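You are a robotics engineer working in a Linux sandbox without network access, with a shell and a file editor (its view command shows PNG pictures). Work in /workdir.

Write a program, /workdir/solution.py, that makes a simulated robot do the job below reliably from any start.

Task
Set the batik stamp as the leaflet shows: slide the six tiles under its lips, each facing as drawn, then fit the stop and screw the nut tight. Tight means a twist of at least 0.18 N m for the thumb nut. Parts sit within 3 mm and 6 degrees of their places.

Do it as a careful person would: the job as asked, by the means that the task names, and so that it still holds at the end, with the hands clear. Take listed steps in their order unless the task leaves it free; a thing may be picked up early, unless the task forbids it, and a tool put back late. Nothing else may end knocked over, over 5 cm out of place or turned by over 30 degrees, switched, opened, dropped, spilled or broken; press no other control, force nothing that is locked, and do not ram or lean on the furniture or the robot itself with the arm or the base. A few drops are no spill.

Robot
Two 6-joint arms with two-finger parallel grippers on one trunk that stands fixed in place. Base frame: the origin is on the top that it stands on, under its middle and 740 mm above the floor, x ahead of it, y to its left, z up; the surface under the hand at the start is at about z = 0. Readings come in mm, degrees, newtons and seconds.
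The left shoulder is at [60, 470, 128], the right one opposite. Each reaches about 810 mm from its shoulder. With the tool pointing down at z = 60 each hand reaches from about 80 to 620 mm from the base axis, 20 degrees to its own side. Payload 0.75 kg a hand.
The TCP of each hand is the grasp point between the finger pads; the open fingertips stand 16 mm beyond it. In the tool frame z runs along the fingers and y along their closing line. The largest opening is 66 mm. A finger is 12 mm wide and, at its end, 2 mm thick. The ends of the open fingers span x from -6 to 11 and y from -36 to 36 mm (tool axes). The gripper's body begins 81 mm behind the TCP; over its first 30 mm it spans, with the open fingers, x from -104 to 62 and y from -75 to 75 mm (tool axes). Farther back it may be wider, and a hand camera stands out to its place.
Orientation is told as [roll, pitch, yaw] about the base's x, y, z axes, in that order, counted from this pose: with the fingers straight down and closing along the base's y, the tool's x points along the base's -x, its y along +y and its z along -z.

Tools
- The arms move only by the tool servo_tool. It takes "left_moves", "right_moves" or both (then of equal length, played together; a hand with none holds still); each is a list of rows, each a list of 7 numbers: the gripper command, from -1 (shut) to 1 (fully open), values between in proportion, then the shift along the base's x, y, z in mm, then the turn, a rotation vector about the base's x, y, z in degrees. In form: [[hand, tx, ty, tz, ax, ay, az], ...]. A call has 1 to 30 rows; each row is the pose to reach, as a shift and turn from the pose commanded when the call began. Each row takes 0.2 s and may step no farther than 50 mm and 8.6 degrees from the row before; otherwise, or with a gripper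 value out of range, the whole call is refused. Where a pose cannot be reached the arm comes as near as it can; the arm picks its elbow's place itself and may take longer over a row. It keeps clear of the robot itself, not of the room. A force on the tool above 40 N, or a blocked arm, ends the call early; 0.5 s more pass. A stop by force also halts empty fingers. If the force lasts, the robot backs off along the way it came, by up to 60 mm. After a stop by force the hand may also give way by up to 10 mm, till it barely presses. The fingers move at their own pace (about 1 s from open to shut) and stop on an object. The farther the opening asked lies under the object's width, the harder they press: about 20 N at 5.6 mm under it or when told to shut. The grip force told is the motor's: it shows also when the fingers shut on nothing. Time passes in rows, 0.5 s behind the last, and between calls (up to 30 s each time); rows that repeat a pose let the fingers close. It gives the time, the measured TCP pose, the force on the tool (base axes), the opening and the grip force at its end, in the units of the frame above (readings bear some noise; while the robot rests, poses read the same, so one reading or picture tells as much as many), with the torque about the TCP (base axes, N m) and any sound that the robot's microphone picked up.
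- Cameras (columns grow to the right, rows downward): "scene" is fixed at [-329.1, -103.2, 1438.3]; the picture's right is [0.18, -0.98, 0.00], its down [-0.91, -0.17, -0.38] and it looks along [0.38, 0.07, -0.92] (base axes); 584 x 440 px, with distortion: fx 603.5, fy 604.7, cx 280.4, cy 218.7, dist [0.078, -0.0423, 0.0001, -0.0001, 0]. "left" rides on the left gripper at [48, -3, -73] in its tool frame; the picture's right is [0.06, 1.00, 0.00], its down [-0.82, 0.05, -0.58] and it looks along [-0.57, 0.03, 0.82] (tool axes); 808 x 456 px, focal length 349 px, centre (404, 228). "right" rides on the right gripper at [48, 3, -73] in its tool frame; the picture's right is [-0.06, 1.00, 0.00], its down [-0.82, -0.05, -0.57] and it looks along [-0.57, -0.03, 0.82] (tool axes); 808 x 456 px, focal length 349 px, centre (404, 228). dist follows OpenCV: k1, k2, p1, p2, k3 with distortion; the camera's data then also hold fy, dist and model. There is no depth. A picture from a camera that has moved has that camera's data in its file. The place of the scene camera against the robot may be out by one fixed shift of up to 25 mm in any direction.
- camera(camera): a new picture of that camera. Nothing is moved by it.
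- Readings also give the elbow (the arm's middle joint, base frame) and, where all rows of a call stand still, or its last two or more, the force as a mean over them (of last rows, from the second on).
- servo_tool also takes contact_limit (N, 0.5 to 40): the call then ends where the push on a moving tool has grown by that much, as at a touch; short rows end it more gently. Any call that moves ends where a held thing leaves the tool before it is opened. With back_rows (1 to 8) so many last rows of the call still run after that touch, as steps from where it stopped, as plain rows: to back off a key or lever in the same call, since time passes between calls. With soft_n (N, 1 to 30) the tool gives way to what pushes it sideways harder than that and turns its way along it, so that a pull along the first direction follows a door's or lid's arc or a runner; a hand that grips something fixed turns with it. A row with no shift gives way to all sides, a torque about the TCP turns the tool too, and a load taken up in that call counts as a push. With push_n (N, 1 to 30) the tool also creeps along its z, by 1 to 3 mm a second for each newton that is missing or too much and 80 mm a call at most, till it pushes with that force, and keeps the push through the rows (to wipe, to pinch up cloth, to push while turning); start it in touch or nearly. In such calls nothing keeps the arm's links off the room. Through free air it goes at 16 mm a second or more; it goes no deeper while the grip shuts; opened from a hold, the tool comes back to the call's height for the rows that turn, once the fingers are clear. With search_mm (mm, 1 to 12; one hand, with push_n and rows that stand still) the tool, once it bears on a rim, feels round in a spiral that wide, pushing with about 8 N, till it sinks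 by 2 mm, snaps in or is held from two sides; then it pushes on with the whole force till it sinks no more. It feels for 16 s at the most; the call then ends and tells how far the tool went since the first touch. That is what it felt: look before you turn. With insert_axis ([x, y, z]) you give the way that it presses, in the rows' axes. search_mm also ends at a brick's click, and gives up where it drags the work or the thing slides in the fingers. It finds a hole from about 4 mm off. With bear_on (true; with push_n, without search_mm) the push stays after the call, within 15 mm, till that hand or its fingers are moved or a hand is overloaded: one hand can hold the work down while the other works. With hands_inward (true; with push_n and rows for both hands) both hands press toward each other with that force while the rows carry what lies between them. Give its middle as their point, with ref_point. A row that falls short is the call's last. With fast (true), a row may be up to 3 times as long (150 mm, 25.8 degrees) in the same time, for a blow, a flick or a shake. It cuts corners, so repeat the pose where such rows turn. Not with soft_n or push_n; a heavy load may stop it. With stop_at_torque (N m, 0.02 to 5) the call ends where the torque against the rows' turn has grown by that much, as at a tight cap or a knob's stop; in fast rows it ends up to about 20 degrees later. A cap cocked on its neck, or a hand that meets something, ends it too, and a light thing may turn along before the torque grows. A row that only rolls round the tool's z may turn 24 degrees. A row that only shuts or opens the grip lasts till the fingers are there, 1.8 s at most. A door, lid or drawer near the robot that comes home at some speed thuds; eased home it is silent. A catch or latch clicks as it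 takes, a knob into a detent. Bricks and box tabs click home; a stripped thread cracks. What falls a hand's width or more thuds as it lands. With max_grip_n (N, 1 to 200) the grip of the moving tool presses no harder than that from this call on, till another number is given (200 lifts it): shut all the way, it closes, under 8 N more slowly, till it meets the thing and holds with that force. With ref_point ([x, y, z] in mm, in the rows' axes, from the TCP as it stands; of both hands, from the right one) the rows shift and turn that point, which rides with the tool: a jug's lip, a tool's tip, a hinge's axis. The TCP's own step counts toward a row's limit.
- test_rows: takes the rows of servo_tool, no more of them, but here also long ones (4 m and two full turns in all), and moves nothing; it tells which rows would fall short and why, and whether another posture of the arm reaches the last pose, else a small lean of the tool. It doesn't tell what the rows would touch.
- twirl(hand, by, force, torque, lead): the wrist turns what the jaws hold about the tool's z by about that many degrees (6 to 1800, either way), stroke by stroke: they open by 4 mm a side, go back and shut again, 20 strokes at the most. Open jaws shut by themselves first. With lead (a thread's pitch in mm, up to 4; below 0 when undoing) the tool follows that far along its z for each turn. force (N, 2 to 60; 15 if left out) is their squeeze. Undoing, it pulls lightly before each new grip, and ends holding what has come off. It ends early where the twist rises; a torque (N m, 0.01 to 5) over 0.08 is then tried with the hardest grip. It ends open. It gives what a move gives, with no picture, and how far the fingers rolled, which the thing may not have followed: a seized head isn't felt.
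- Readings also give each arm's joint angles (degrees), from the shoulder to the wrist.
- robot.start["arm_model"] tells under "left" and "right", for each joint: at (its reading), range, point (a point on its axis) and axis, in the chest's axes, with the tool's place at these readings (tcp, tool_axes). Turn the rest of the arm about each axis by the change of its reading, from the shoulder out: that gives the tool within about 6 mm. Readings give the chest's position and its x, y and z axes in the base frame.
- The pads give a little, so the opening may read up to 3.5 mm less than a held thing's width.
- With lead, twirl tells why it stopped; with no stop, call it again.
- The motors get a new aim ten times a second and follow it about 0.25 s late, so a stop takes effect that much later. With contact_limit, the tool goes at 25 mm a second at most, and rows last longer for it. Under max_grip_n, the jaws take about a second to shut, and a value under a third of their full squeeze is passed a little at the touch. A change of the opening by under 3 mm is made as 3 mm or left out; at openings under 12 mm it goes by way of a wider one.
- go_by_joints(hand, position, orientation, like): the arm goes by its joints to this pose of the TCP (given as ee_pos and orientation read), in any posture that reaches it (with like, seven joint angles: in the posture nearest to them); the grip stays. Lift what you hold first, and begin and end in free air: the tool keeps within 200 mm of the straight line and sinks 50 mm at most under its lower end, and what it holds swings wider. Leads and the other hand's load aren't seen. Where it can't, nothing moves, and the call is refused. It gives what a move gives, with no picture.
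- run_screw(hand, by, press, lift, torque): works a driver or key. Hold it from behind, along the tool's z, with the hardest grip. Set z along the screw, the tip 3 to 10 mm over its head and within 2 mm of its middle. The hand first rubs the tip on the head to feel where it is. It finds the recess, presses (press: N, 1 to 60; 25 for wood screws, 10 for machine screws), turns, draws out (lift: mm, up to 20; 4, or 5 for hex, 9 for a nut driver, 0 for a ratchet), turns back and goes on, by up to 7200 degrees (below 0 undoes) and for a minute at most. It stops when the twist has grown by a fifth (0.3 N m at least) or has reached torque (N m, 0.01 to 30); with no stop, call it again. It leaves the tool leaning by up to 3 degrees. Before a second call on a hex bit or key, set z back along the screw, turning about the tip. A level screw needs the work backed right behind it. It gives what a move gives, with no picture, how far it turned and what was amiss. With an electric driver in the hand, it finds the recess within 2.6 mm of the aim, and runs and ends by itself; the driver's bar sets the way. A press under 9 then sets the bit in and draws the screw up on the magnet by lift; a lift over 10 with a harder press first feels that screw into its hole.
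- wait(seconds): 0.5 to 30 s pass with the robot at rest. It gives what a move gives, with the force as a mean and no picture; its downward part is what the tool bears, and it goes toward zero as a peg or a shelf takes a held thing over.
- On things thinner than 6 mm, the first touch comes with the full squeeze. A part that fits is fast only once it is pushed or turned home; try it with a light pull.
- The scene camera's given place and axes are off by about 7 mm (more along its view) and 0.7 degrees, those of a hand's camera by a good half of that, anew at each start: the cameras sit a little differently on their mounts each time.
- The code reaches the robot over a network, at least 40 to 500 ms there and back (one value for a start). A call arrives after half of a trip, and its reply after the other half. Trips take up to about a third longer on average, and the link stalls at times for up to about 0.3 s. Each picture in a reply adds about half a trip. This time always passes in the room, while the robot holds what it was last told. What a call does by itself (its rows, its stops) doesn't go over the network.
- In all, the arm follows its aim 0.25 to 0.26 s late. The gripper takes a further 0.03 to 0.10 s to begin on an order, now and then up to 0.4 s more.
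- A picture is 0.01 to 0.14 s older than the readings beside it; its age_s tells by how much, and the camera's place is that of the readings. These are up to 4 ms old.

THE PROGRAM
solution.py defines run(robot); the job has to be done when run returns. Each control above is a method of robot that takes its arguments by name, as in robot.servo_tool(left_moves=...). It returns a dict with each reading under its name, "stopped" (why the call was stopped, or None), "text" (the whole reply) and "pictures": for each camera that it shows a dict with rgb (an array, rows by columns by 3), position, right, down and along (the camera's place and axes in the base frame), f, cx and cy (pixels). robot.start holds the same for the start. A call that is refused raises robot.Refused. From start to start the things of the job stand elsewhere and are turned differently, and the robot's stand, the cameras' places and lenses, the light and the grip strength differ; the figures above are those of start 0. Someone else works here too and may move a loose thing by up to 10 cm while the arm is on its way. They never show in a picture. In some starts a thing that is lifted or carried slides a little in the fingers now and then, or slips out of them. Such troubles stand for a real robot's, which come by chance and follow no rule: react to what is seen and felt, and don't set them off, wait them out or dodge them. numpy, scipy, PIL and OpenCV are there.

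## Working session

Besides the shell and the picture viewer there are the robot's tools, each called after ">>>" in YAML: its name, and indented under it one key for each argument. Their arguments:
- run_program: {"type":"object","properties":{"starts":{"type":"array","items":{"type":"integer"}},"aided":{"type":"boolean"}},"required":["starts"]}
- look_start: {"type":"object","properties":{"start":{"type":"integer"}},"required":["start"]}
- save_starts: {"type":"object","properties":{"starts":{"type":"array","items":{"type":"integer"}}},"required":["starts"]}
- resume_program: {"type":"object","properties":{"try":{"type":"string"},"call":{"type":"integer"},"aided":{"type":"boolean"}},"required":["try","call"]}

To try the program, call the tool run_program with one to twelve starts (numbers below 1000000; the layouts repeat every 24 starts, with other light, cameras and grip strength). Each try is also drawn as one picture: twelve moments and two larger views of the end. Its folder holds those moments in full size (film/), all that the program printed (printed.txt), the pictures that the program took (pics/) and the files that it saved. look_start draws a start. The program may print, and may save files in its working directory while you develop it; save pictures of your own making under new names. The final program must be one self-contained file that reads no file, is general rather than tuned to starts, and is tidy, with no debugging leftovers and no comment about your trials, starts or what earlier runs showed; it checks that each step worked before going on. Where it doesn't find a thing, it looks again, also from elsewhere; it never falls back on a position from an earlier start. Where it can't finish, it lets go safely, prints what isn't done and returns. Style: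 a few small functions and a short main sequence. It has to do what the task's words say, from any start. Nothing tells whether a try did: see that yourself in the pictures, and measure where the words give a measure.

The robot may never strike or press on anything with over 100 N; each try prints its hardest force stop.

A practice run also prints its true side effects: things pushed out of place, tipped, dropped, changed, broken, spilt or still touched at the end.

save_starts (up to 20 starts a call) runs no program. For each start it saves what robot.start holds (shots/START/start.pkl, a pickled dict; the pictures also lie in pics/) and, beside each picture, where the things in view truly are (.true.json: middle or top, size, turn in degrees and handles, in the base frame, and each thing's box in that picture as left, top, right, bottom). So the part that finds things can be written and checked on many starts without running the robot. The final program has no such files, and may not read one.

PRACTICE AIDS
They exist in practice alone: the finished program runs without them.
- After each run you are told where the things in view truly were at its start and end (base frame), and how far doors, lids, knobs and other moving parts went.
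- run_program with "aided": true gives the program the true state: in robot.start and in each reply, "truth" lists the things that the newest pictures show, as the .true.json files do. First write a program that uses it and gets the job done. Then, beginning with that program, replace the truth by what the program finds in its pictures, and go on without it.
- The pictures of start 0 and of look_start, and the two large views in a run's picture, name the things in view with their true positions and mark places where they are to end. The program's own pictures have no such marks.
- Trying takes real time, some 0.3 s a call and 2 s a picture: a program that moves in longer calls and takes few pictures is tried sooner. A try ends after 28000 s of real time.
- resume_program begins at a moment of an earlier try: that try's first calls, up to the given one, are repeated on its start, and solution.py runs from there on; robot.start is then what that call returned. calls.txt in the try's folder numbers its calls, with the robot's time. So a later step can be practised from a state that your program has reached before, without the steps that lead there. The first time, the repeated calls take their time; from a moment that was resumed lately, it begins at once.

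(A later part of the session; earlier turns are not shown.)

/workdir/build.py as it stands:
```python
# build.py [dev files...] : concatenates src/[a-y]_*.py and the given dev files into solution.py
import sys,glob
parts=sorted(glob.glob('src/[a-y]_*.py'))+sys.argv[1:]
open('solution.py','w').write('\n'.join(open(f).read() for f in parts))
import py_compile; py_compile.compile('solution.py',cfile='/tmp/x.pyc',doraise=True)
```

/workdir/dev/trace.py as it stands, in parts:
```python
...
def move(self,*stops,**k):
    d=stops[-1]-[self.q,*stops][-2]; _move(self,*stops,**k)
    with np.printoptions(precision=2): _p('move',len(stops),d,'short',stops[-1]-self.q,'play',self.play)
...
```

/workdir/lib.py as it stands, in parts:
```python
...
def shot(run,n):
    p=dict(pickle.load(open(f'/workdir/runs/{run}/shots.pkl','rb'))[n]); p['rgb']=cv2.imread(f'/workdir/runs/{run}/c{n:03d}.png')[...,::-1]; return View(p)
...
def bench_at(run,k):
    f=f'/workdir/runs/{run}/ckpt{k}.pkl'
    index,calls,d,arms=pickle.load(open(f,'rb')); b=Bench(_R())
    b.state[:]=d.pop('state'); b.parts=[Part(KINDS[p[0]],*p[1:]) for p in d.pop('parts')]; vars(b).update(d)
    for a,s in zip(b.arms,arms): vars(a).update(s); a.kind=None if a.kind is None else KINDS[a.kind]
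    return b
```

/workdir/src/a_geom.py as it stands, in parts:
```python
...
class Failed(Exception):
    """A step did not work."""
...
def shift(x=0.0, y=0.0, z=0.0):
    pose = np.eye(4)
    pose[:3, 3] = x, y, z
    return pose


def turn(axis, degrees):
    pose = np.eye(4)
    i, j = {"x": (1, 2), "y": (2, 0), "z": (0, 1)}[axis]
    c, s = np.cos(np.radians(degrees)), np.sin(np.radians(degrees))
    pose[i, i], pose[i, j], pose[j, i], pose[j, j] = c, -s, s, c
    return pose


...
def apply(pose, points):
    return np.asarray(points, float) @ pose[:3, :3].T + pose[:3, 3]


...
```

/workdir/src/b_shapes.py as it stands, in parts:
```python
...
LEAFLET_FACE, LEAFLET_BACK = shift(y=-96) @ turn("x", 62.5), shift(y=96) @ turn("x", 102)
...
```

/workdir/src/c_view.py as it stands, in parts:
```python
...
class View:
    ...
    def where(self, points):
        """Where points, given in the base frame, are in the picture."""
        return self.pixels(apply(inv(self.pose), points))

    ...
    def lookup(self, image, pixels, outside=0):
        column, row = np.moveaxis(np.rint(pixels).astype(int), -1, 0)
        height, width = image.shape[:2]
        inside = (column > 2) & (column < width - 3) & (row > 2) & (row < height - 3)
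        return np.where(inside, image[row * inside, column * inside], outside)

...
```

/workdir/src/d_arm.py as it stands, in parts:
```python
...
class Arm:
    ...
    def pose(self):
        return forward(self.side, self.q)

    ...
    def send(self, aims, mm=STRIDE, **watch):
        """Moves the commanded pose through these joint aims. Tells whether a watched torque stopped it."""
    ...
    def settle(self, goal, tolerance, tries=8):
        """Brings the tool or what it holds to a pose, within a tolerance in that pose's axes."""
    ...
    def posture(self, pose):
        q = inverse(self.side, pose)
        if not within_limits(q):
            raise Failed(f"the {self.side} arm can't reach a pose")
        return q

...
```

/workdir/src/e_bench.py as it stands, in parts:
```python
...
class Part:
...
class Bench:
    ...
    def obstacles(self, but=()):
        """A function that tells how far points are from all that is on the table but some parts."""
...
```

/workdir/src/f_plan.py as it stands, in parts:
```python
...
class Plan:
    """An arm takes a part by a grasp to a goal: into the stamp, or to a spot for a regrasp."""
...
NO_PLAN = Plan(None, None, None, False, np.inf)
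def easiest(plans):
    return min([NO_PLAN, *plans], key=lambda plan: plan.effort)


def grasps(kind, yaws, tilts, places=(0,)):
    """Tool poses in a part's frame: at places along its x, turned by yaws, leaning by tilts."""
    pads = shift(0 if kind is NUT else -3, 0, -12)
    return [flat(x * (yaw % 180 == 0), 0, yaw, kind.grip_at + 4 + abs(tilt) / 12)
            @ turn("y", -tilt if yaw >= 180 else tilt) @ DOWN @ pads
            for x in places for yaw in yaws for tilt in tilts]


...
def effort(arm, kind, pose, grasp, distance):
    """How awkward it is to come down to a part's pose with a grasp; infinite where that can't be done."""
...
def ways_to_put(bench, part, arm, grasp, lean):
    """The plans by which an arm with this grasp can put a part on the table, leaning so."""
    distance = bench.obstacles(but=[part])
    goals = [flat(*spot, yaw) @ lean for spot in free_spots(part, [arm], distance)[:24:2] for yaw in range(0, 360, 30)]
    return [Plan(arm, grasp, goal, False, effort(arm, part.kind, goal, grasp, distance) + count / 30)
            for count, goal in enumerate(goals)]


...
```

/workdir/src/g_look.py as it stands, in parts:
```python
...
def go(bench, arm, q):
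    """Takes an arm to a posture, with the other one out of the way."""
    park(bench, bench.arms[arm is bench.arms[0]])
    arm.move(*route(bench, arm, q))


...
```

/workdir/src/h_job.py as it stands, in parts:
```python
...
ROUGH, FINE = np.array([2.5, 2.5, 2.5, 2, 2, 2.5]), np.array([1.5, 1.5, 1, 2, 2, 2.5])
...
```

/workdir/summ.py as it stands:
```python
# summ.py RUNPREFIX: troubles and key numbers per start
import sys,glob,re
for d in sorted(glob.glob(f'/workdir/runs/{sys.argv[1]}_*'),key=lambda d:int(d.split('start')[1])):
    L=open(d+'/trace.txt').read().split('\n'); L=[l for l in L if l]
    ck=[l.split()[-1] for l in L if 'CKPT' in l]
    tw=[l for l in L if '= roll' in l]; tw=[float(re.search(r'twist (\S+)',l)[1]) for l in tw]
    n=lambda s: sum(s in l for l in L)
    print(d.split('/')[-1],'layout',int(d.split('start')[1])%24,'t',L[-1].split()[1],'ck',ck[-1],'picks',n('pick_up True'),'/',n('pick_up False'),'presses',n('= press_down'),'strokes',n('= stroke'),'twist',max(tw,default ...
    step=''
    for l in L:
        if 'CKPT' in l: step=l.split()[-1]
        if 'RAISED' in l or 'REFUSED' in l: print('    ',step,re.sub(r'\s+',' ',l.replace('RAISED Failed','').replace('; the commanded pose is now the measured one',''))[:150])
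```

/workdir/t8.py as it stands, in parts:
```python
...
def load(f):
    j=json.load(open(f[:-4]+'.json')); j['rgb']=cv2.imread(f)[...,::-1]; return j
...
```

>>> run_program:
  starts: [84,85,86,87,88,89,90,91,92,93,94,95]

```text
start 84: the program ran to its end; ended at 770 s after 419 calls; force stops 0; side effects: none; picture: runs/023_start84/film.png
truly, at the start (base frame, mm): shoot tile middle [88.0, 323.0, 15.0], turned -2.0 degrees; flower tile middle [157.0, -324.0, 15.0], turned -28.0 degrees; fish tile middle [262.0, 154.0, 15.0], turned -94.0 degrees; fish tile middle [22.0, -230.0, 15.0], turned -83.0 degrees; flower tile middle [25.0, 216.0, 15.0], turned 95.0 degrees; shoot tile middle [277.0, 256.0, 15.0], turned 141.0 degrees; end stop middle [287.0, -436.0, 5.0], turned -175.0 degrees; thumb nut middle [58.0, -170.0, 7.0], turned 40.0 degrees; stamp back middle [140.0, 0.0, 49.0], turned -90.0 degrees; leaflet middle [348.0, -109.0, 133.0], turned -102.0 degrees
truly, at the end (base frame, mm): shoot tile middle [140.0, -48.0, 81.0], turned 90.0 degrees; flower tile middle [139.0, 72.0, 81.0], turned -90.0 degrees; fish tile middle [140.0, 12.0, 81.0], turned 90.0 degrees; fish tile middle [139.0, 42.0, 81.0], turned -90.0 degrees; flower tile middle [140.0, -18.0, 81.0], turned 90.0 degrees; shoot tile middle [139.0, 102.0, 81.0], turned -90.0 degrees; end stop middle [140.0, -92.0, 71.0], turned -89.0 degrees; thumb nut middle [140.0, -105.0, 82.0], turned 48.0 degrees; leaflet middle [348.0, -109.0, 133.0], turned -102.0 degrees

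start 85: the program ran to its end; ended at 821 s after 398 calls; force stops 0; side effects: none; picture: runs/023_start85/film.png
truly, at the start (base frame, mm): shoot tile middle [72.0, 72.0, 15.0], turned -97.0 degrees; flower tile middle [196.0, -406.0, 15.0], turned -163.0 degrees; fish tile middle [179.0, 219.0, 15.0], turned -170.0 degrees; fish tile middle [247.0, -297.0, 15.0], turned 151.0 degrees; flower tile middle [162.0, 84.0, 15.0], turned 79.0 degrees; shoot tile middle [240.0, -59.0, 15.0], turned 6.0 degrees; end stop middle [34.0, -244.0, 5.0], turned 112.0 degrees; thumb nut middle [238.0, -130.0, 7.0], turned 116.0 degrees; leaflet middle [396.0, -84.0, 133.0], turned -91.0 degrees; stamp back middle [140.0, -100.0, 49.0], turned -90.0 degrees
truly, at the end (base frame, mm): shoot tile middle [140.0, -148.0, 81.0], turned 90.0 degrees; flower tile middle [140.0, -28.0, 81.0], turned -90.0 degrees; fish tile middle [140.0, -88.0, 81.0], turned 90.0 degrees; fish tile middle [140.0, -58.0, 81.0], turned -90.0 degrees; flower tile middle [140.0, -118.0, 81.0], turned 90.0 degrees; shoot tile middle [140.0, 2.0, 81.0], turned -90.0 degrees; end stop middle [141.0, -193.0, 71.0], turned -90.0 degrees; thumb nut middle [140.0, -205.0, 82.0], turned 52.0 degrees; stamp back middle [140.0, -100.0, 49.0], turned -90.0 degrees; leaflet middle [396.0, -84.0, 133.0], turned -91.0 degrees

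start 86: the program ran to its end; ended at 912 s after 464 calls; force stops 0; side effects: none; picture: runs/023_start86/film.png
truly, at the start (base frame, mm): shoot tile middle [75.0, 233.0, 15.0], turned 14.0 degrees; flower tile middle [191.0, -266.0, 15.0], turned -145.0 degrees; fish tile middle [274.0, 81.0, 15.0], turned -143.0 degrees; fish tile middle [282.0, -32.0, 15.0], turned -157.0 degrees; flower tile middle [144.0, 337.0, 15.0], turned -142.0 degrees; shoot tile middle [56.0, 80.0, 15.0], turned 103.0 degrees; end stop middle [84.0, -223.0, 5.0], turned 79.0 degrees; thumb nut middle [153.0, -168.0, 7.0], turned 58.0 degrees
truly, at the end (base frame, mm): shoot tile middle [140.0, -48.0, 81.0], turned 90.0 degrees; flower tile middle [140.0, 72.0, 81.0], turned -90.0 degrees; fish tile middle [140.0, 12.0, 81.0], turned 90.0 degrees; fish tile middle [140.0, 42.0, 81.0], turned -90.0 degrees; flower tile middle [140.0, -18.0, 81.0], turned -90.0 degrees; shoot tile middle [141.0, 102.0, 81.0], turned -90.0 degrees; end stop middle [139.0, -94.0, 71.0], turned -90.0 degrees; thumb nut middle [140.0, -105.0, 82.0], turned -46.0 degrees
Trouble in set_tile: the left arm did not get there (stopped in row 5 (left hand): the held thing left the tool; the commanded pose is now the measured one)
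Trouble in set_tile: the right arm did not get there (stopped in row 7 (right hand): the held thing left the tool; the commanded pose is now the measured one)

start 87: the program ran to its end; ended at 838 s after 424 calls; force stops 0; side effects: none; picture: runs/023_start87/film.png
truly, at the start (base frame, mm): shoot tile middle [247.0, 56.0, 15.0], turned 30.0 degrees; flower tile middle [167.0, -165.0, 15.0], turned -86.0 degrees; fish tile middle [197.0, 310.0, 15.0], turned -56.0 degrees; fish tile middle [13.0, -290.0, 15.0], turned 116.0 degrees; flower tile middle [116.0, 331.0, 15.0], turned -123.0 degrees; shoot tile middle [188.0, 243.0, 15.0], turned 114.0 degrees; end stop middle [55.0, -180.0, 5.0], turned -73.0 degrees; thumb nut middle [178.0, -271.0, 7.0], turned 58.0 degrees
truly, at the end (base frame, mm): shoot tile middle [140.0, 102.0, 81.0], turned -90.0 degrees; flower tile middle [140.0, 72.0, 81.0], turned -90.0 degrees; fish tile middle [140.0, 12.0, 81.0], turned 90.0 degrees; fish tile middle [140.0, 42.0, 81.0], turned -90.0 degrees; flower tile middle [140.0, -18.0, 81.0], turned 90.0 degrees; shoot tile middle [140.0, -48.0, 81.0], turned 90.0 degrees; end stop middle [140.0, -92.0, 71.0], turned -90.0 degrees; thumb nut middle [140.0, -105.0, 82.0], turned 82.0 degrees

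start 88: the program ran to its end; ended at 805 s after 408 calls; force stops 0; side effects: none; picture: runs/023_start88/film.png
truly, at the start (base frame, mm): shoot tile middle [91.0, 134.0, 15.0], turned 108.0 degrees; flower tile middle [96.0, -282.0, 15.0], turned -66.0 degrees; fish tile middle [163.0, 303.0, 15.0], turned 165.0 degrees; fish tile middle [223.0, -168.0, 15.0], turned 166.0 degrees; flower tile middle [217.0, 212.0, 15.0], turned -128.0 degrees; shoot tile middle [221.0, -6.0, 15.0], turned -29.0 degrees; end stop middle [272.0, -250.0, 5.0], turned -96.0 degrees; thumb nut middle [-47.0, -138.0, 7.0], turned 24.0 degrees
truly, at the end (base frame, mm): shoot tile middle [140.0, -148.0, 81.0], turned 90.0 degrees; flower tile middle [140.0, -28.0, 81.0], turned -90.0 degrees; fish tile middle [140.0, -88.0, 81.0], turned 90.0 degrees; fish tile middle [140.0, -58.0, 81.0], turned -90.0 degrees; flower tile middle [140.0, -118.0, 81.0], turned -90.0 degrees; shoot tile middle [140.0, 2.0, 81.0], turned -90.0 degrees; end stop middle [141.0, -192.0, 71.0], turned -90.0 degrees; thumb nut middle [140.0, -205.0, 82.0], turned -38.0 degrees; stamp back middle [140.0, -100.0, 49.0], turned -90.0 degrees

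start 89: the program ran to its end; ended at 830 s after 454 calls; force stops 0; side effects: none; picture: runs/023_start89/film.png
truly, at the start (base frame, mm): shoot tile middle [159.0, 173.0, 15.0], turned 169.0 degrees; flower tile middle [48.0, -95.0, 15.0], turned -21.0 degrees; fish tile middle [218.0, 48.0, 15.0], turned -78.0 degrees; fish tile middle [171.0, -313.0, 15.0], turned 127.0 degrees; flower tile middle [155.0, 320.0, 15.0], turned -94.0 degrees; shoot tile middle [-19.0, 235.0, 15.0], turned -134.0 degrees; end stop middle [17.0, -193.0, 5.0], turned 173.0 degrees; thumb nut middle [148.0, -214.0, 7.0], turned -173.0 degrees; leaflet middle [426.0, 110.0, 133.0], turned -97.0 degrees
truly, at the end (base frame, mm): shoot tile middle [140.0, 102.0, 81.0], turned -90.0 degrees; flower tile middle [140.0, 72.0, 81.0], turned 90.0 degrees; fish tile middle [140.0, 12.0, 81.0], turned 90.0 degrees; fish tile middle [140.0, 42.0, 81.0], turned -90.0 degrees; flower tile middle [140.0, -18.0, 81.0], turned -90.0 degrees; shoot tile middle [140.0, -48.0, 81.0], turned 90.0 degrees; end stop middle [140.0, -93.0, 71.0], turned -90.0 degrees; thumb nut middle [140.0, -105.0, 82.0], turned -160.0 degrees; leaflet middle [426.0, 110.0, 133.0], turned -97.0 degrees

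start 90: the program ran to its end; ended at 948 s after 474 calls; force stops 0; side effects: none; picture: runs/023_start90/film.png
truly, at the start (base frame, mm): shoot tile middle [37.0, 223.0, 15.0], turned 122.0 degrees; flower tile middle [126.0, -85.0, 15.0], turned 8.0 degrees; fish tile middle [40.0, 140.0, 15.0], turned 65.0 degrees; fish tile middle [161.0, -177.0, 15.0], turned -113.0 degrees; flower tile middle [263.0, 31.0, 15.0], turned 9.0 degrees; shoot tile middle [165.0, 347.0, 15.0], turned -165.0 degrees; end stop middle [78.0, -216.0, 5.0], turned 136.0 degrees; thumb nut middle [-7.0, -191.0, 7.0], turned -5.0 degrees; leaflet middle [441.0, 116.0, 133.0], turned -85.0 degrees; stamp back middle [140.0, 100.0, 49.0], turned -90.0 degrees
truly, at the end (base frame, mm): shoot tile middle [140.0, 202.0, 81.0], turned -90.0 degrees; flower tile middle [140.0, 172.0, 81.0], turned 90.0 degrees; fish tile middle [140.0, 112.0, 81.0], turned 90.0 degrees; fish tile middle [140.0, 142.0, 81.0], turned -90.0 degrees; flower tile middle [140.0, 82.0, 81.0], turned 90.0 degrees; shoot tile middle [140.0, 52.0, 81.0], turned 90.0 degrees; end stop middle [139.0, 7.0, 71.0], turned -90.0 degrees; thumb nut middle [140.0, -5.0, 82.0], turned -35.0 degrees; stamp back middle [140.0, 100.0, 49.0], turned -90.0 degrees
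Trouble in set_tile: the right arm did not get there (stopped in row 6 (right hand): the held thing left the tool; the commanded pose is now the measured one)

start 91: the program ran to its end; ended at 854 s after 449 calls; force stops 0; side effects: none; picture: runs/023_start91/film.png
truly, at the start (base frame, mm): shoot tile middle [110.0, 207.0, 15.0], turned -69.0 degrees; flower tile middle [19.0, -95.0, 15.0], turned 125.0 degrees; fish tile middle [39.0, 190.0, 15.0], turned 112.0 degrees; fish tile middle [77.0, -317.0, 15.0], turned -76.0 degrees; flower tile middle [221.0, 377.0, 15.0], turned -22.0 degrees; shoot tile middle [242.0, 80.0, 15.0], turned -91.0 degrees; end stop middle [105.0, -197.0, 5.0], turned -26.0 degrees; thumb nut middle [201.0, -309.0, 7.0], turned -99.0 degrees; leaflet middle [437.0, -7.0, 133.0], turned -93.0 degrees
truly, at the end (base frame, mm): shoot tile middle [140.0, -48.0, 81.0], turned 90.0 degrees; flower tile middle [140.0, 72.0, 81.0], turned -90.0 degrees; fish tile middle [140.0, 12.0, 81.0], turned 90.0 degrees; fish tile middle [140.0, 42.0, 81.0], turned -90.0 degrees; flower tile middle [140.0, -18.0, 81.0], turned -90.0 degrees; shoot tile middle [140.0, 102.0, 81.0], turned -90.0 degrees; end stop middle [140.0, -92.0, 71.0], turned -90.0 degrees; thumb nut middle [140.0, -105.0, 82.0], turned -71.0 degrees
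Trouble in set_tile: the left arm did not get there (stopped in row 7 (left hand): the held thing left the tool; the commanded pose is now the measured one)

start 92: the program ran to its end; ended at 955 s after 480 calls; force stops 0; side effects: none; picture: runs/023_start92/film.png
truly, at the start (base frame, mm): shoot tile middle [211.0, 168.0, 15.0], turned 132.0 degrees; flower tile middle [199.0, -303.0, 15.0], turned -110.0 degrees; fish tile middle [-3.0, 313.0, 15.0], turned -10.0 degrees; fish tile middle [269.0, -70.0, 15.0], turned -166.0 degrees; flower tile middle [99.0, 209.0, 15.0], turned -156.0 degrees; shoot tile middle [80.0, 327.0, 15.0], turned -110.0 degrees; end stop middle [248.0, -187.0, 5.0], turned -129.0 degrees; thumb nut middle [11.0, -237.0, 7.0], turned -3.0 degrees; leaflet middle [443.0, 29.0, 133.0], turned -87.0 degrees
truly, at the end (base frame, mm): shoot tile middle [140.0, 102.0, 81.0], turned -90.0 degrees; flower tile middle [140.0, 72.0, 81.0], turned -90.0 degrees; fish tile middle [139.0, 12.0, 81.0], turned 90.0 degrees; fish tile middle [139.0, 42.0, 81.0], turned -90.0 degrees; flower tile middle [140.0, -18.0, 81.0], turned -90.0 degrees; shoot tile middle [139.0, -48.0, 81.0], turned 90.0 degrees; end stop middle [139.0, -93.0, 71.0], turned -90.0 degrees; thumb nut middle [140.0, -105.0, 82.0], turned -40.0 degrees
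Trouble in set_tile: the right arm did not get there (stopped in row 6 (right hand): the held thing left the tool; the commanded pose is now the measured one)

start 93: the program ran to its end; ended at 1163 s after 609 calls; force stops 0; side effects: none; picture: runs/023_start93/film.png
truly, at the start (base frame, mm): shoot tile middle [220.0, 190.0, 15.0], turned 156.0 degrees; flower tile middle [346.0, -198.0, 15.0], turned -115.0 degrees; fish tile middle [44.0, 223.0, 15.0], turned 63.0 degrees; fish tile middle [119.0, -314.0, 15.0], turned -130.0 degrees; flower tile middle [118.0, 173.0, 15.0], turned 18.0 degrees; shoot tile middle [34.0, 135.0, 15.0], turned 14.0 degrees; end stop middle [125.0, -197.0, 5.0], turned -139.0 degrees; thumb nut middle [239.0, -4.0, 7.0], turned 48.0 degrees; leaflet middle [419.0, 82.0, 133.0], turned -98.0 degrees
truly, at the end (base frame, mm): shoot tile middle [140.0, -48.0, 81.0], turned 90.0 degrees; flower tile middle [140.0, 72.0, 81.0], turned 90.0 degrees; fish tile middle [140.0, 12.0, 81.0], turned 90.0 degrees; fish tile middle [140.0, 42.0, 81.0], turned -90.0 degrees; flower tile middle [140.0, -18.0, 81.0], turned -90.0 degrees; shoot tile middle [140.0, 102.0, 81.0], turned -90.0 degrees; end stop middle [140.0, -93.0, 71.0], turned -90.0 degrees; thumb nut middle [140.0, -105.0, 82.0], turned -17.0 degrees

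start 94: the program ran to its end; ended at 861 s after 474 calls; force stops 0; side effects: none; picture: runs/023_start94/film.png
truly, at the start (base frame, mm): shoot tile middle [238.0, 18.0, 15.0], turned -42.0 degrees; flower tile middle [164.0, -301.0, 15.0], turned -76.0 degrees; fish tile middle [160.0, 286.0, 15.0], turned 37.0 degrees; fish tile middle [2.0, -284.0, 15.0], turned 31.0 degrees; flower tile middle [259.0, 192.0, 15.0], turned 143.0 degrees; shoot tile middle [267.0, 276.0, 15.0], turned -72.0 degrees; end stop middle [221.0, -117.0, 5.0], turned 122.0 degrees; thumb nut middle [35.0, -185.0, 7.0], turned 40.0 degrees; leaflet middle [401.0, -99.0, 133.0], turned -93.0 degrees; stamp back middle [140.0, 0.0, 49.0], turned -90.0 degrees
truly, at the end (base frame, mm): shoot tile middle [140.0, 102.0, 81.0], turned -90.0 degrees; flower tile middle [140.0, 72.0, 81.0], turned -90.0 degrees; fish tile middle [140.0, 12.0, 81.0], turned 90.0 degrees; fish tile middle [140.0, 42.0, 81.0], turned -90.0 degrees; flower tile middle [140.0, -18.0, 81.0], turned 90.0 degrees; shoot tile middle [140.0, -49.0, 81.0], turned 90.0 degrees; end stop middle [140.0, -94.0, 71.0], turned -90.0 degrees; thumb nut middle [140.0, -105.0, 82.0], turned 19.0 degrees; leaflet middle [401.0, -99.0, 133.0], turned -93.0 degrees

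start 95: the program ran to its end; ended at 870 s after 468 calls; force stops 0; side effects: none; picture: runs/023_start95/film.png
truly, at the start (base frame, mm): shoot tile middle [222.0, -72.0, 15.0], turned -124.0 degrees; flower tile middle [254.0, -212.0, 15.0], turned 172.0 degrees; fish tile middle [-7.0, 264.0, 15.0], turned 77.0 degrees; fish tile middle [46.0, -198.0, 15.0], turned -122.0 degrees; flower tile middle [231.0, 14.0, 15.0], turned 147.0 degrees; shoot tile middle [208.0, 114.0, 15.0], turned 79.0 degrees; end stop middle [62.0, -318.0, 5.0], turned 43.0 degrees; thumb nut middle [230.0, -343.0, 7.0], turned -18.0 degrees; leaflet middle [444.0, -108.0, 133.0], turned -73.0 degrees; stamp back middle [140.0, -100.0, 49.0], turned -90.0 degrees
truly, at the end (base frame, mm): shoot tile middle [140.0, 2.0, 81.0], turned -90.0 degrees; flower tile middle [140.0, -28.0, 81.0], turned -90.0 degrees; fish tile middle [140.0, -88.0, 81.0], turned 90.0 degrees; fish tile middle [140.0, -58.0, 81.0], turned -90.0 degrees; flower tile middle [140.0, -118.0, 81.0], turned 90.0 degrees; shoot tile middle [140.0, -148.0, 81.0], turned 90.0 degrees; end stop middle [140.0, -193.0, 71.0], turned -90.0 degrees; thumb nut middle [140.0, -205.0, 82.0], turned 20.0 degrees; stamp back middle [140.0, -100.0, 49.0], turned -90.0 degrees
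```

```bash
cd /workdir; python summ.py 023; for s in 84 89 93; do echo == $s; grep "= roll\|= stroke\|on_stud" runs/023_start$s/trace.txt | tail -12 | cut -c1-150; done
```

```text
023_start84 layout 12 t 770 ck 8 picks 10 / 0 presses 8 strokes 8 twist 0.37 | ok
023_start85 layout 13 t 820 ck 8 picks 11 / 0 presses 9 strokes 8 twist 0.33 | ok
023_start86 layout 14 t 912 ck 8 picks 12 / 0 presses 8 strokes 8 twist 0.35 | ok
     4 152 284 pick_up ('the left arm did not get there (stopped in row 5 (left hand): the held thing left the tool)')
     6 271 505 pick_up ('the right arm did not get there (stopped in row 7 (right hand): the held thing left the tool)')
023_start87 layout 15 t 838 ck 8 picks 12 / 0 presses 9 strokes 8 twist 0.33 | ok
023_start88 layout 16 t 804 ck 8 picks 10 / 1 presses 8 strokes 8 twist 0.33 | ok
023_start89 layout 17 t 830 ck 8 picks 11 / 0 presses 8 strokes 8 twist 0.34 | ok
023_start90 layout 18 t 948 ck 8 picks 10 / 0 presses 10 strokes 8 twist 0.34 | ok
     6 292 546 pick_up ('the right arm did not get there (stopped in row 6 (right hand): the held thing left the tool)')
023_start91 layout 19 t 854 ck 8 picks 10 / 0 presses 8 strokes 8 twist 0.32 | ok
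     6 248 440 pick_up ('the left arm did not get there (stopped in row 7 (left hand): the held thing left the tool)')
023_start92 layout 20 t 955 ck 8 picks 10 / 1 presses 9 strokes 8 twist 0.32 | ok
     1  51 106 pick_up ('the right arm did not get there (stopped in row 6 (right hand): the held thing left the tool)')
023_start93 layout 21 t 1163 ck 8 picks 10 / 0 presses 9 strokes 11 twist 0.35 | ok
023_start94 layout 22 t 861 ck 8 picks 10 / 0 presses 9 strokes 8 twist 0.32 | ok
023_start95 layout 23 t 870 ck 8 picks 11 / 1 presses 8 strokes 8 twist 0.34 | ok
== 84
398   727   = stroke False q5 142
400   737    = roll False to -163 at -162.8 twist -0.02 F[-0.6 -3.6 -2.4] gap 38.4 grip 0.0
401   737    = on_stud [ 0.7  1.0 -5.5  0.3  0.1 13.2]
407   751    = roll True to 142 at 36.7 twist -0.26 F[-0.1 -1.1  0.7] gap 24.1 grip 26.7
408   752    = roll False to 40 at 37.0 twist 0.21 F[1.0 0.5 1.0] gap 24.1 grip 26.9
409   754    = roll False to 42 at 38.8 twist 0.24 F[-0.6 -2.4  0.5] gap 24.1 grip 26.9
410   755    = roll False to 45 at 41.3 twist 0.25 F[1.3 0.4 0.5] gap 24.1 grip 27.1
411   756    = roll False to 47 at 43.9 twist 0.28 F[ 0.9 -1.5  0.2] gap 24.1 grip 27.0
412   757    = roll False to 50 at 46.5 twist 0.30 F[-0.2 -2.0 -0.7] gap 24.1 grip 27.0
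413   759    = roll False to 52 at 48.3 twist 0.37 F[-0.3 -2.0  0.8] gap 24.3 grip 26.9
415   760   = stroke True q5 47
418   766   = on_stud [-0.7  0.2 -2.7  0.0  0.1 17.7]
== 89
431   777    = on_stud [ 0.7  1.0 -4.7  0.3  0.1 15.7]
435   791    = roll False to 139 at 139.6 twist 0.01 F[ 1.0 -0.2 -0.1] gap 24.2 grip 27.5
437   793   = stroke False q5 140
439   802    = roll False to -160 at -160.0 twist 0.00 F[-0.1 -1.4 -0.7] gap 38.3 grip 0.1
440   802    = on_stud [ 0.4  1.0 -5.3  0.2  0.1 15.6]
444   814    = roll True to 140 at 40.8 twist -0.26 F[ 0.6 -0.1  0.6] gap 24.2 grip 28.1
445   815    = roll False to 44 at 40.7 twist 0.13 F[-0.4 -0.7  0.2] gap 24.2 grip 28.1
446   816    = roll False to 46 at 42.8 twist 0.22 F[ 0.6 -2.1  1.1] gap 24.2 grip 27.9
447   818    = roll False to 49 at 44.6 twist 0.31 F[ 0.7  1.1 -0.3] gap 24.2 grip 28.1
448   819    = roll False to 51 at 47.4 twist 0.34 F[ 0.6 -1.6 -0.6] gap 24.2 grip 28.0
450   821   = stroke True q5 46
453   826   = on_stud [-0.7  0.2 -2.8  0.1  0.0 -9.7]
== 93
590  1130    = roll False to -122 at -123.3 twist 0.25 F[0.7 0.7 1.1] gap 24.8 grip 20.3
591  1132    = roll False to -119 at -120.1 twist 0.23 F[-0.1  1.0  1.1] gap 24.8 grip 20.1
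592  1133    = roll False to -117 at -117.4 twist 0.16 F[-0.7  1.6 -0.2] gap 25.2 grip 19.9
594  1135   = stroke False q5 -117
595  1138    = roll False to -162 at -162.3 twist 0.02 F[ 1.0  0.3 -1.9] gap 38.1 grip 0.0
596  1138    = on_stud [ 2.0 -0.1 -5.8  0.4 -0.2 13.3]
599  1143    = roll True to 138 at -158.9 twist -0.20 F[-0.7 -0.3 -0.9] gap 24.5 grip 20.3
600  1144    = roll False to -156 at -158.9 twist 0.18 F[ 0.5 -1.6  0.6] gap 24.1 grip 19.9
601  1146    = roll False to -153 at -156.6 twist 0.29 F[-1.4 -1.3  0.2] gap 24.5 grip 20.3
602  1147    = roll False to -151 at -154.7 twist 0.35 F[ 1.1  1.7 -0.3] gap 24.5 grip 20.2
604  1149   = stroke True q5 -156
608  1158   = on_stud [-0.4  0.1 -2.3  0.5 -0.1 12.1]
```

View /workdir/runs/023_start93/film.png

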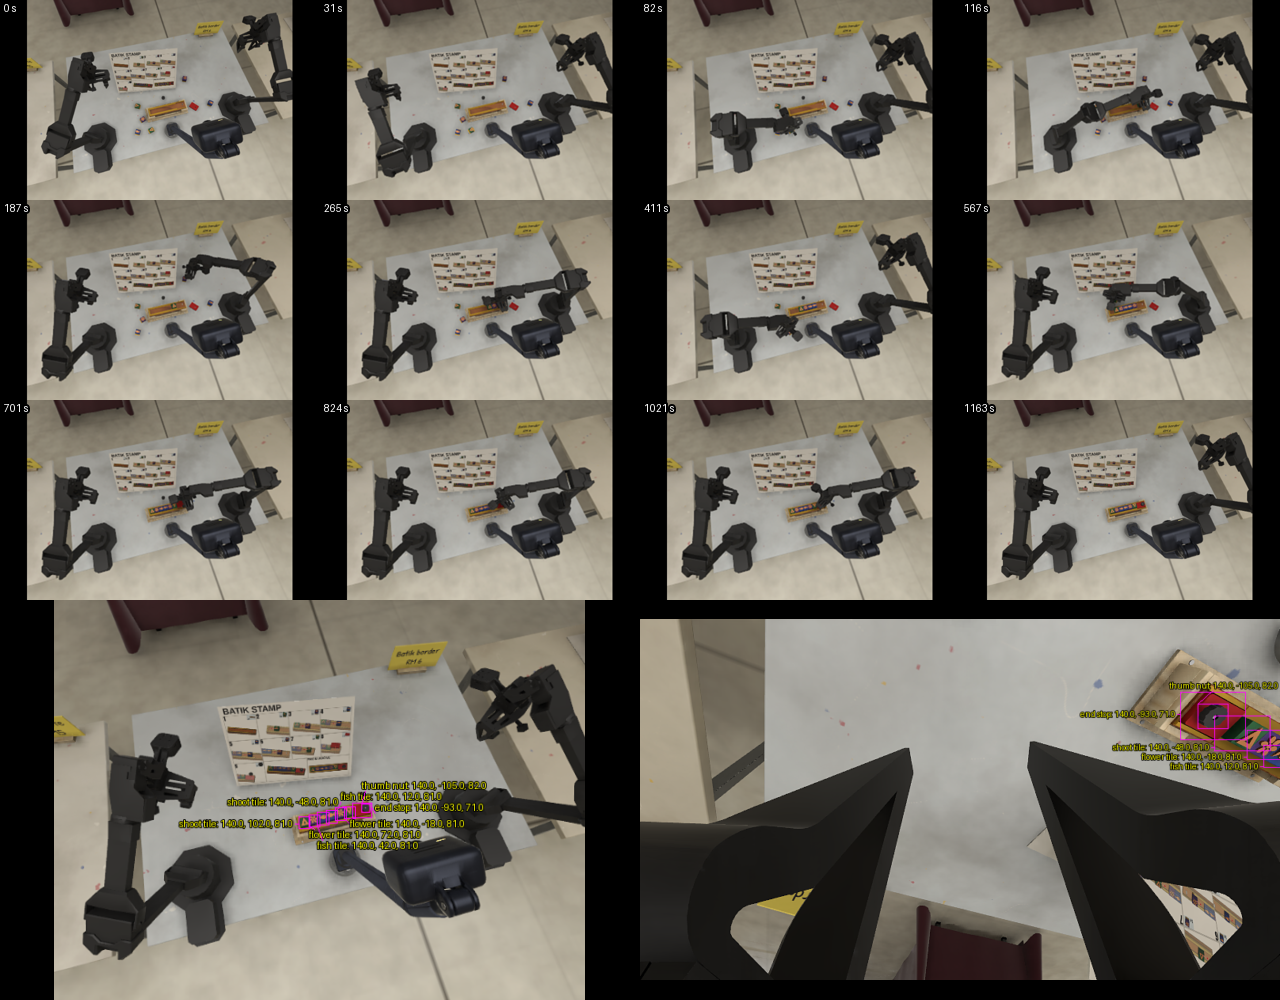

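```bash
cd /workdir && cp -r src old/src_023 && ls dev && python - <<'E'
from lib import *
run='018_start74'; S=pickle.load(open(f'runs/{run}/shots.pkl','rb')); b=bench_at(run,1)
out=[]
for n in S:
    v=shot(run,n); F=b.leaflet@LEAFLET_FACE
    P=apply(F,[(-220,100,0),(220,100,0),(220,0,0),(-220,0,0)]); C=apply(inv(v.pose),P); u=v.where(P)
    eye=apply(inv(F),v.pose[:3,3])
    if eye[2]>60 and (C[:,2]>30).all():
        ins=((u>0)&(u<(808,456))).all(1); out.append((ins[1:3].sum()*1000+ins.sum()*300-norm(eye-(130,50,0)),n))
out.sort(reverse=True); print(out[:6])
ims=[cv2.imread(f'runs/{run}/c{n:03d}.png') for _,n in out[:2]]
cv2.imwrite('v/a.png',np.hstack([cv2.resize(i,(808,456)) for i in ims]))
E
```

```text
_resume.py
nut1.py
probe.py
survey.py
trace.py
[(np.float64(2813.912028872452), 9), (np.float64(2682.9646329137477), 12), (np.float64(2670.011410955121), 461), (np.float64(2569.9888369192977), 479), (np.float64(2565.5051827035727), 30), (np.float64(2544.1937242249523), 28)]
```

View /workdir/v/a.png

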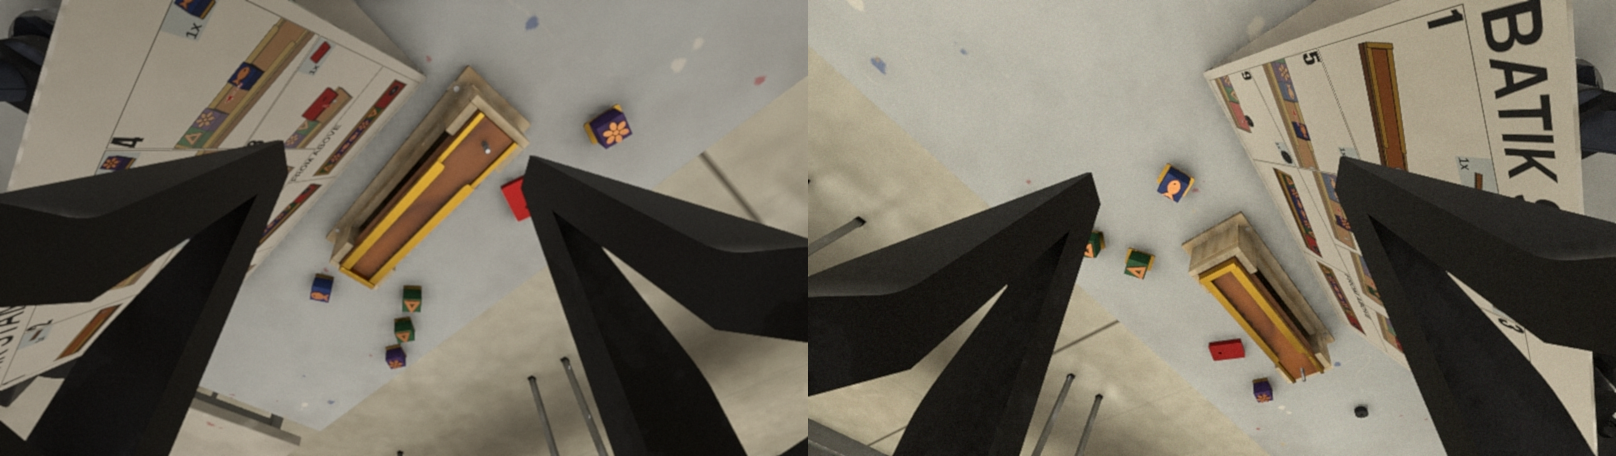

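```bash
cd /workdir && python - <<'E'
from lib import *
ims=[]
for run,n in (('018_start74',9),('018_start74',461),('023_start93',None)):
    b=bench_at(run,1); F=b.leaflet@LEAFLET_FACE
    if n is None:
        S=pickle.load(open(f'runs/{run}/shots.pkl','rb')); best=[]
        for k in list(S)[:20]:
            v=shot(run,k); u=v.where(apply(F,[(x,y,0) for x in(-200,0,200) for y in (20,140,240)])); best.append((v.lookup(1-v.black,u).sum()*('fy' not in S[k]),k))
        n=max(best)[1]
    v=shot(run,n); U,V=np.meshgrid(np.arange(-260,260,.65),np.arange(290,-40,-.65))
    px=v.where(apply(F,np.dstack([U,V,0*U]))).astype('f4')
    ims.append(np.clip(cv2.remap(v.rgb[...,::-1],px,None,cv2.INTER_CUBIC)*1.3,0,255).astype('u1'))
ims.append(0*ims[0])
cv2.imwrite('v/a.png',np.vstack([np.hstack(ims[:2]),np.hstack(ims[2:])]))
E
```

```text
(no output)
```

View /workdir/v/a.png

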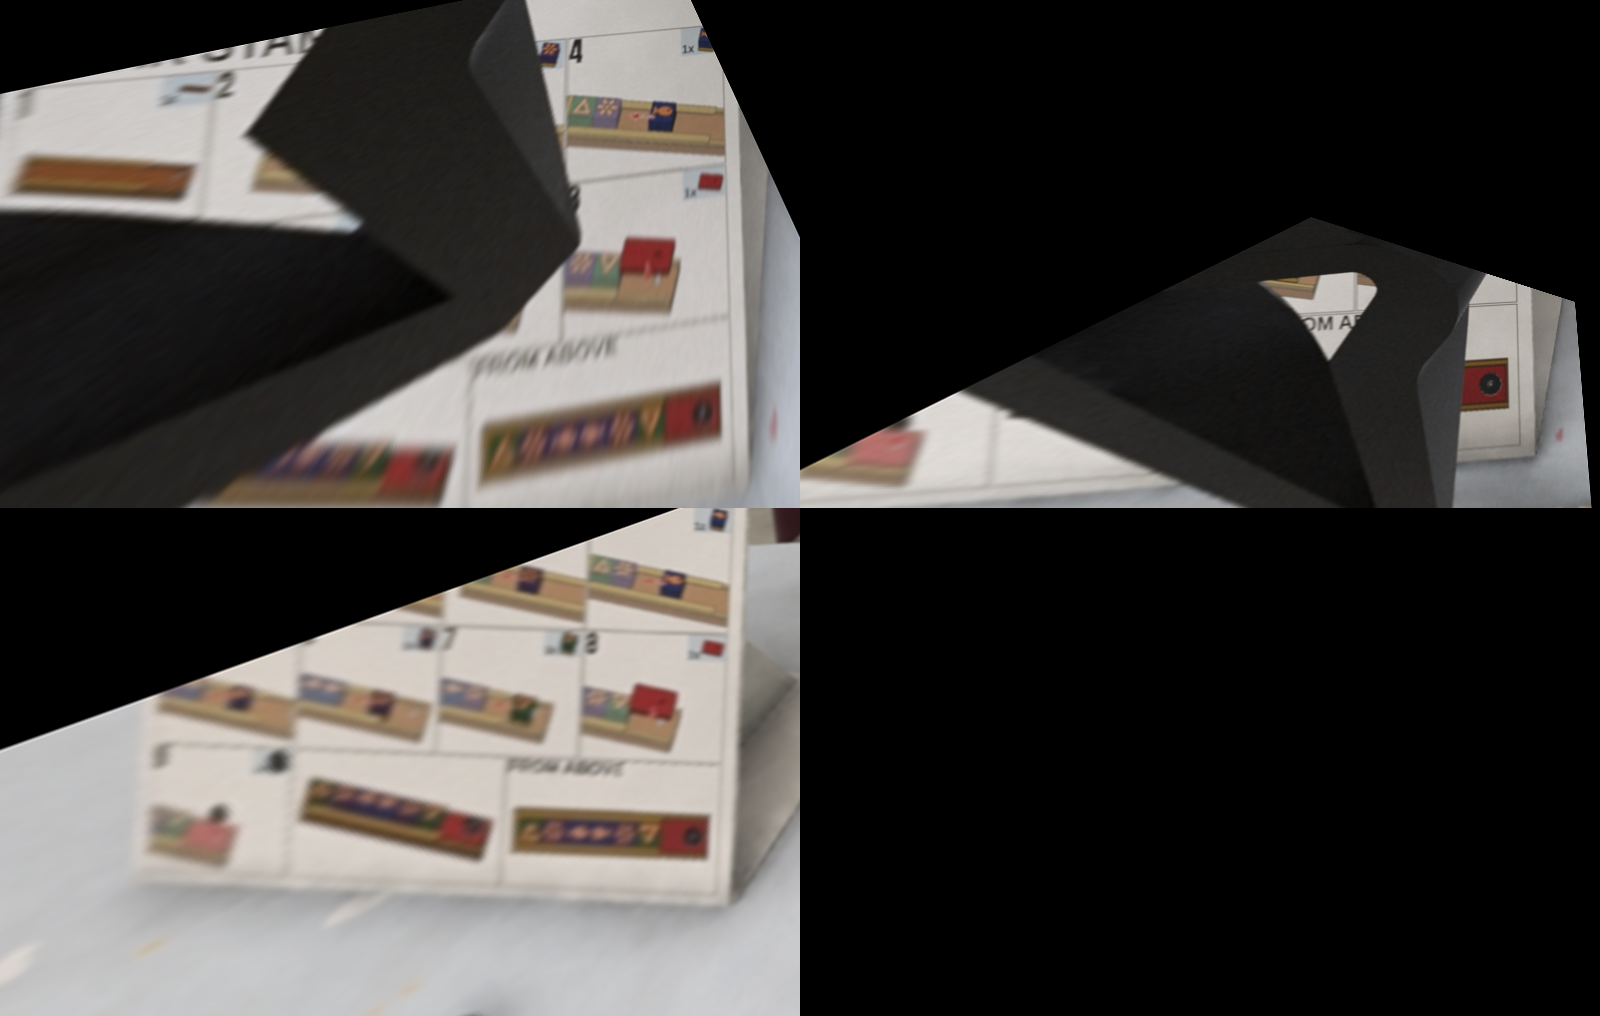

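```bash
cd /workdir && cat > dev/mishap.py <<'E'

# provoked mishaps (development only)
_MODES=['side','flange','high','stamp','hover','side','flange','high']
_m={'done':False}
def _drop(arm):
    arm.jaw=.45; arm.send([arm.aim]); arm.jaw=-1.; 
    arm.move(arm.posture(shift(z=35)@arm.pose)); arm.kind; print('DROPPED',_m['mode'])
    raise Failed('provoked drop')
_pick=pick_up
def pick_up(bench,part,plan):
    mode=_m.setdefault('mode',_MODES[int(abs(bench.robot.start['left_ee_pos'][0]*10))%len(_MODES)])
    if _m['done'] or bench.tiles_set<1 or mode not in('side','flange','high'): return _pick(bench,part,plan)
    if mode!='high':
        dist=bench.obstacles(but=[part])
        gs=grasps(part.kind,(0,180) if mode=='side' else (90,270),(32,-32,20,-20))
        p=easiest([Plan(a,g,None,False,effort(a,part.kind,part.pose,g,dist)-abs(g[:2,2]).sum()*60) for a in bench.arms for g in gs])
        if p is NO_PLAN: return _pick(bench,part,plan)
        plan=p
    if not _pick(bench,part,plan): return False
    arm=plan.arm; _m['done']=True
    if mode=='high':
        arm.move(arm.posture(shift(z=90)@arm.pose@turn('y',10)))
    else:
        ax='y' if mode=='side' else 'x'; best=None
        for s in (1,-1):
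            lean=shift(z=26)@turn(ax,s*66)@shift(z=-14.5)
            p=easiest(ways_to_put(bench,Part(part.kind,part.pose),arm,inv(arm.held),lean))
            best=easiest([p]+([best] if best else []))
        go(bench,arm,arm.posture(shift(z=30)@best.goal@inv(arm.held))); arm.settle(best.goal,ROUGH)
    _drop(arm)
_bring=bring
def bring(bench,*a):
    r=_bring(bench,*a)
    if not _m['done'] and bench.tiles_set==1 and _m['mode']=='stamp': _m['done']=True; _drop(r[0])
    return r
_pd=press_down
def press_down(arm,d):
    if not _m['done'] and _m.get('n') and _m['mode']=='hover': _m['done']=True; _drop(arm)
    _pd(arm,d)
_st=set_tile
def set_tile(bench,*a):
    if bench.tiles_set<2: _st(bench,*a); _m['n']=1
def fit_stop(b): pass
def screw_nut(b): pass
E
python build.py dev/mishap.py dev/trace.py; python -c "
import pickle
for n in range(24): print(n, ['side','flange','high','stamp','hover','side','flange','high'][int(abs(pickle.load(open(f'shots/{n}/start.pkl','rb'))['left_ee_pos'][0]*10))%8],end='; ')"
```

```text
0 side; 1 stamp; 2 side; 3 stamp; 4 side; 5 hover; 6 stamp; 7 high; 8 high; 9 side; 10 hover; 11 flange; 12 flange; 13 high; 14 high; 15 hover; 16 side; 17 high; 18 flange; 19 stamp; 20 high; 21 flange; 22 flange; 23 flange; 
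```

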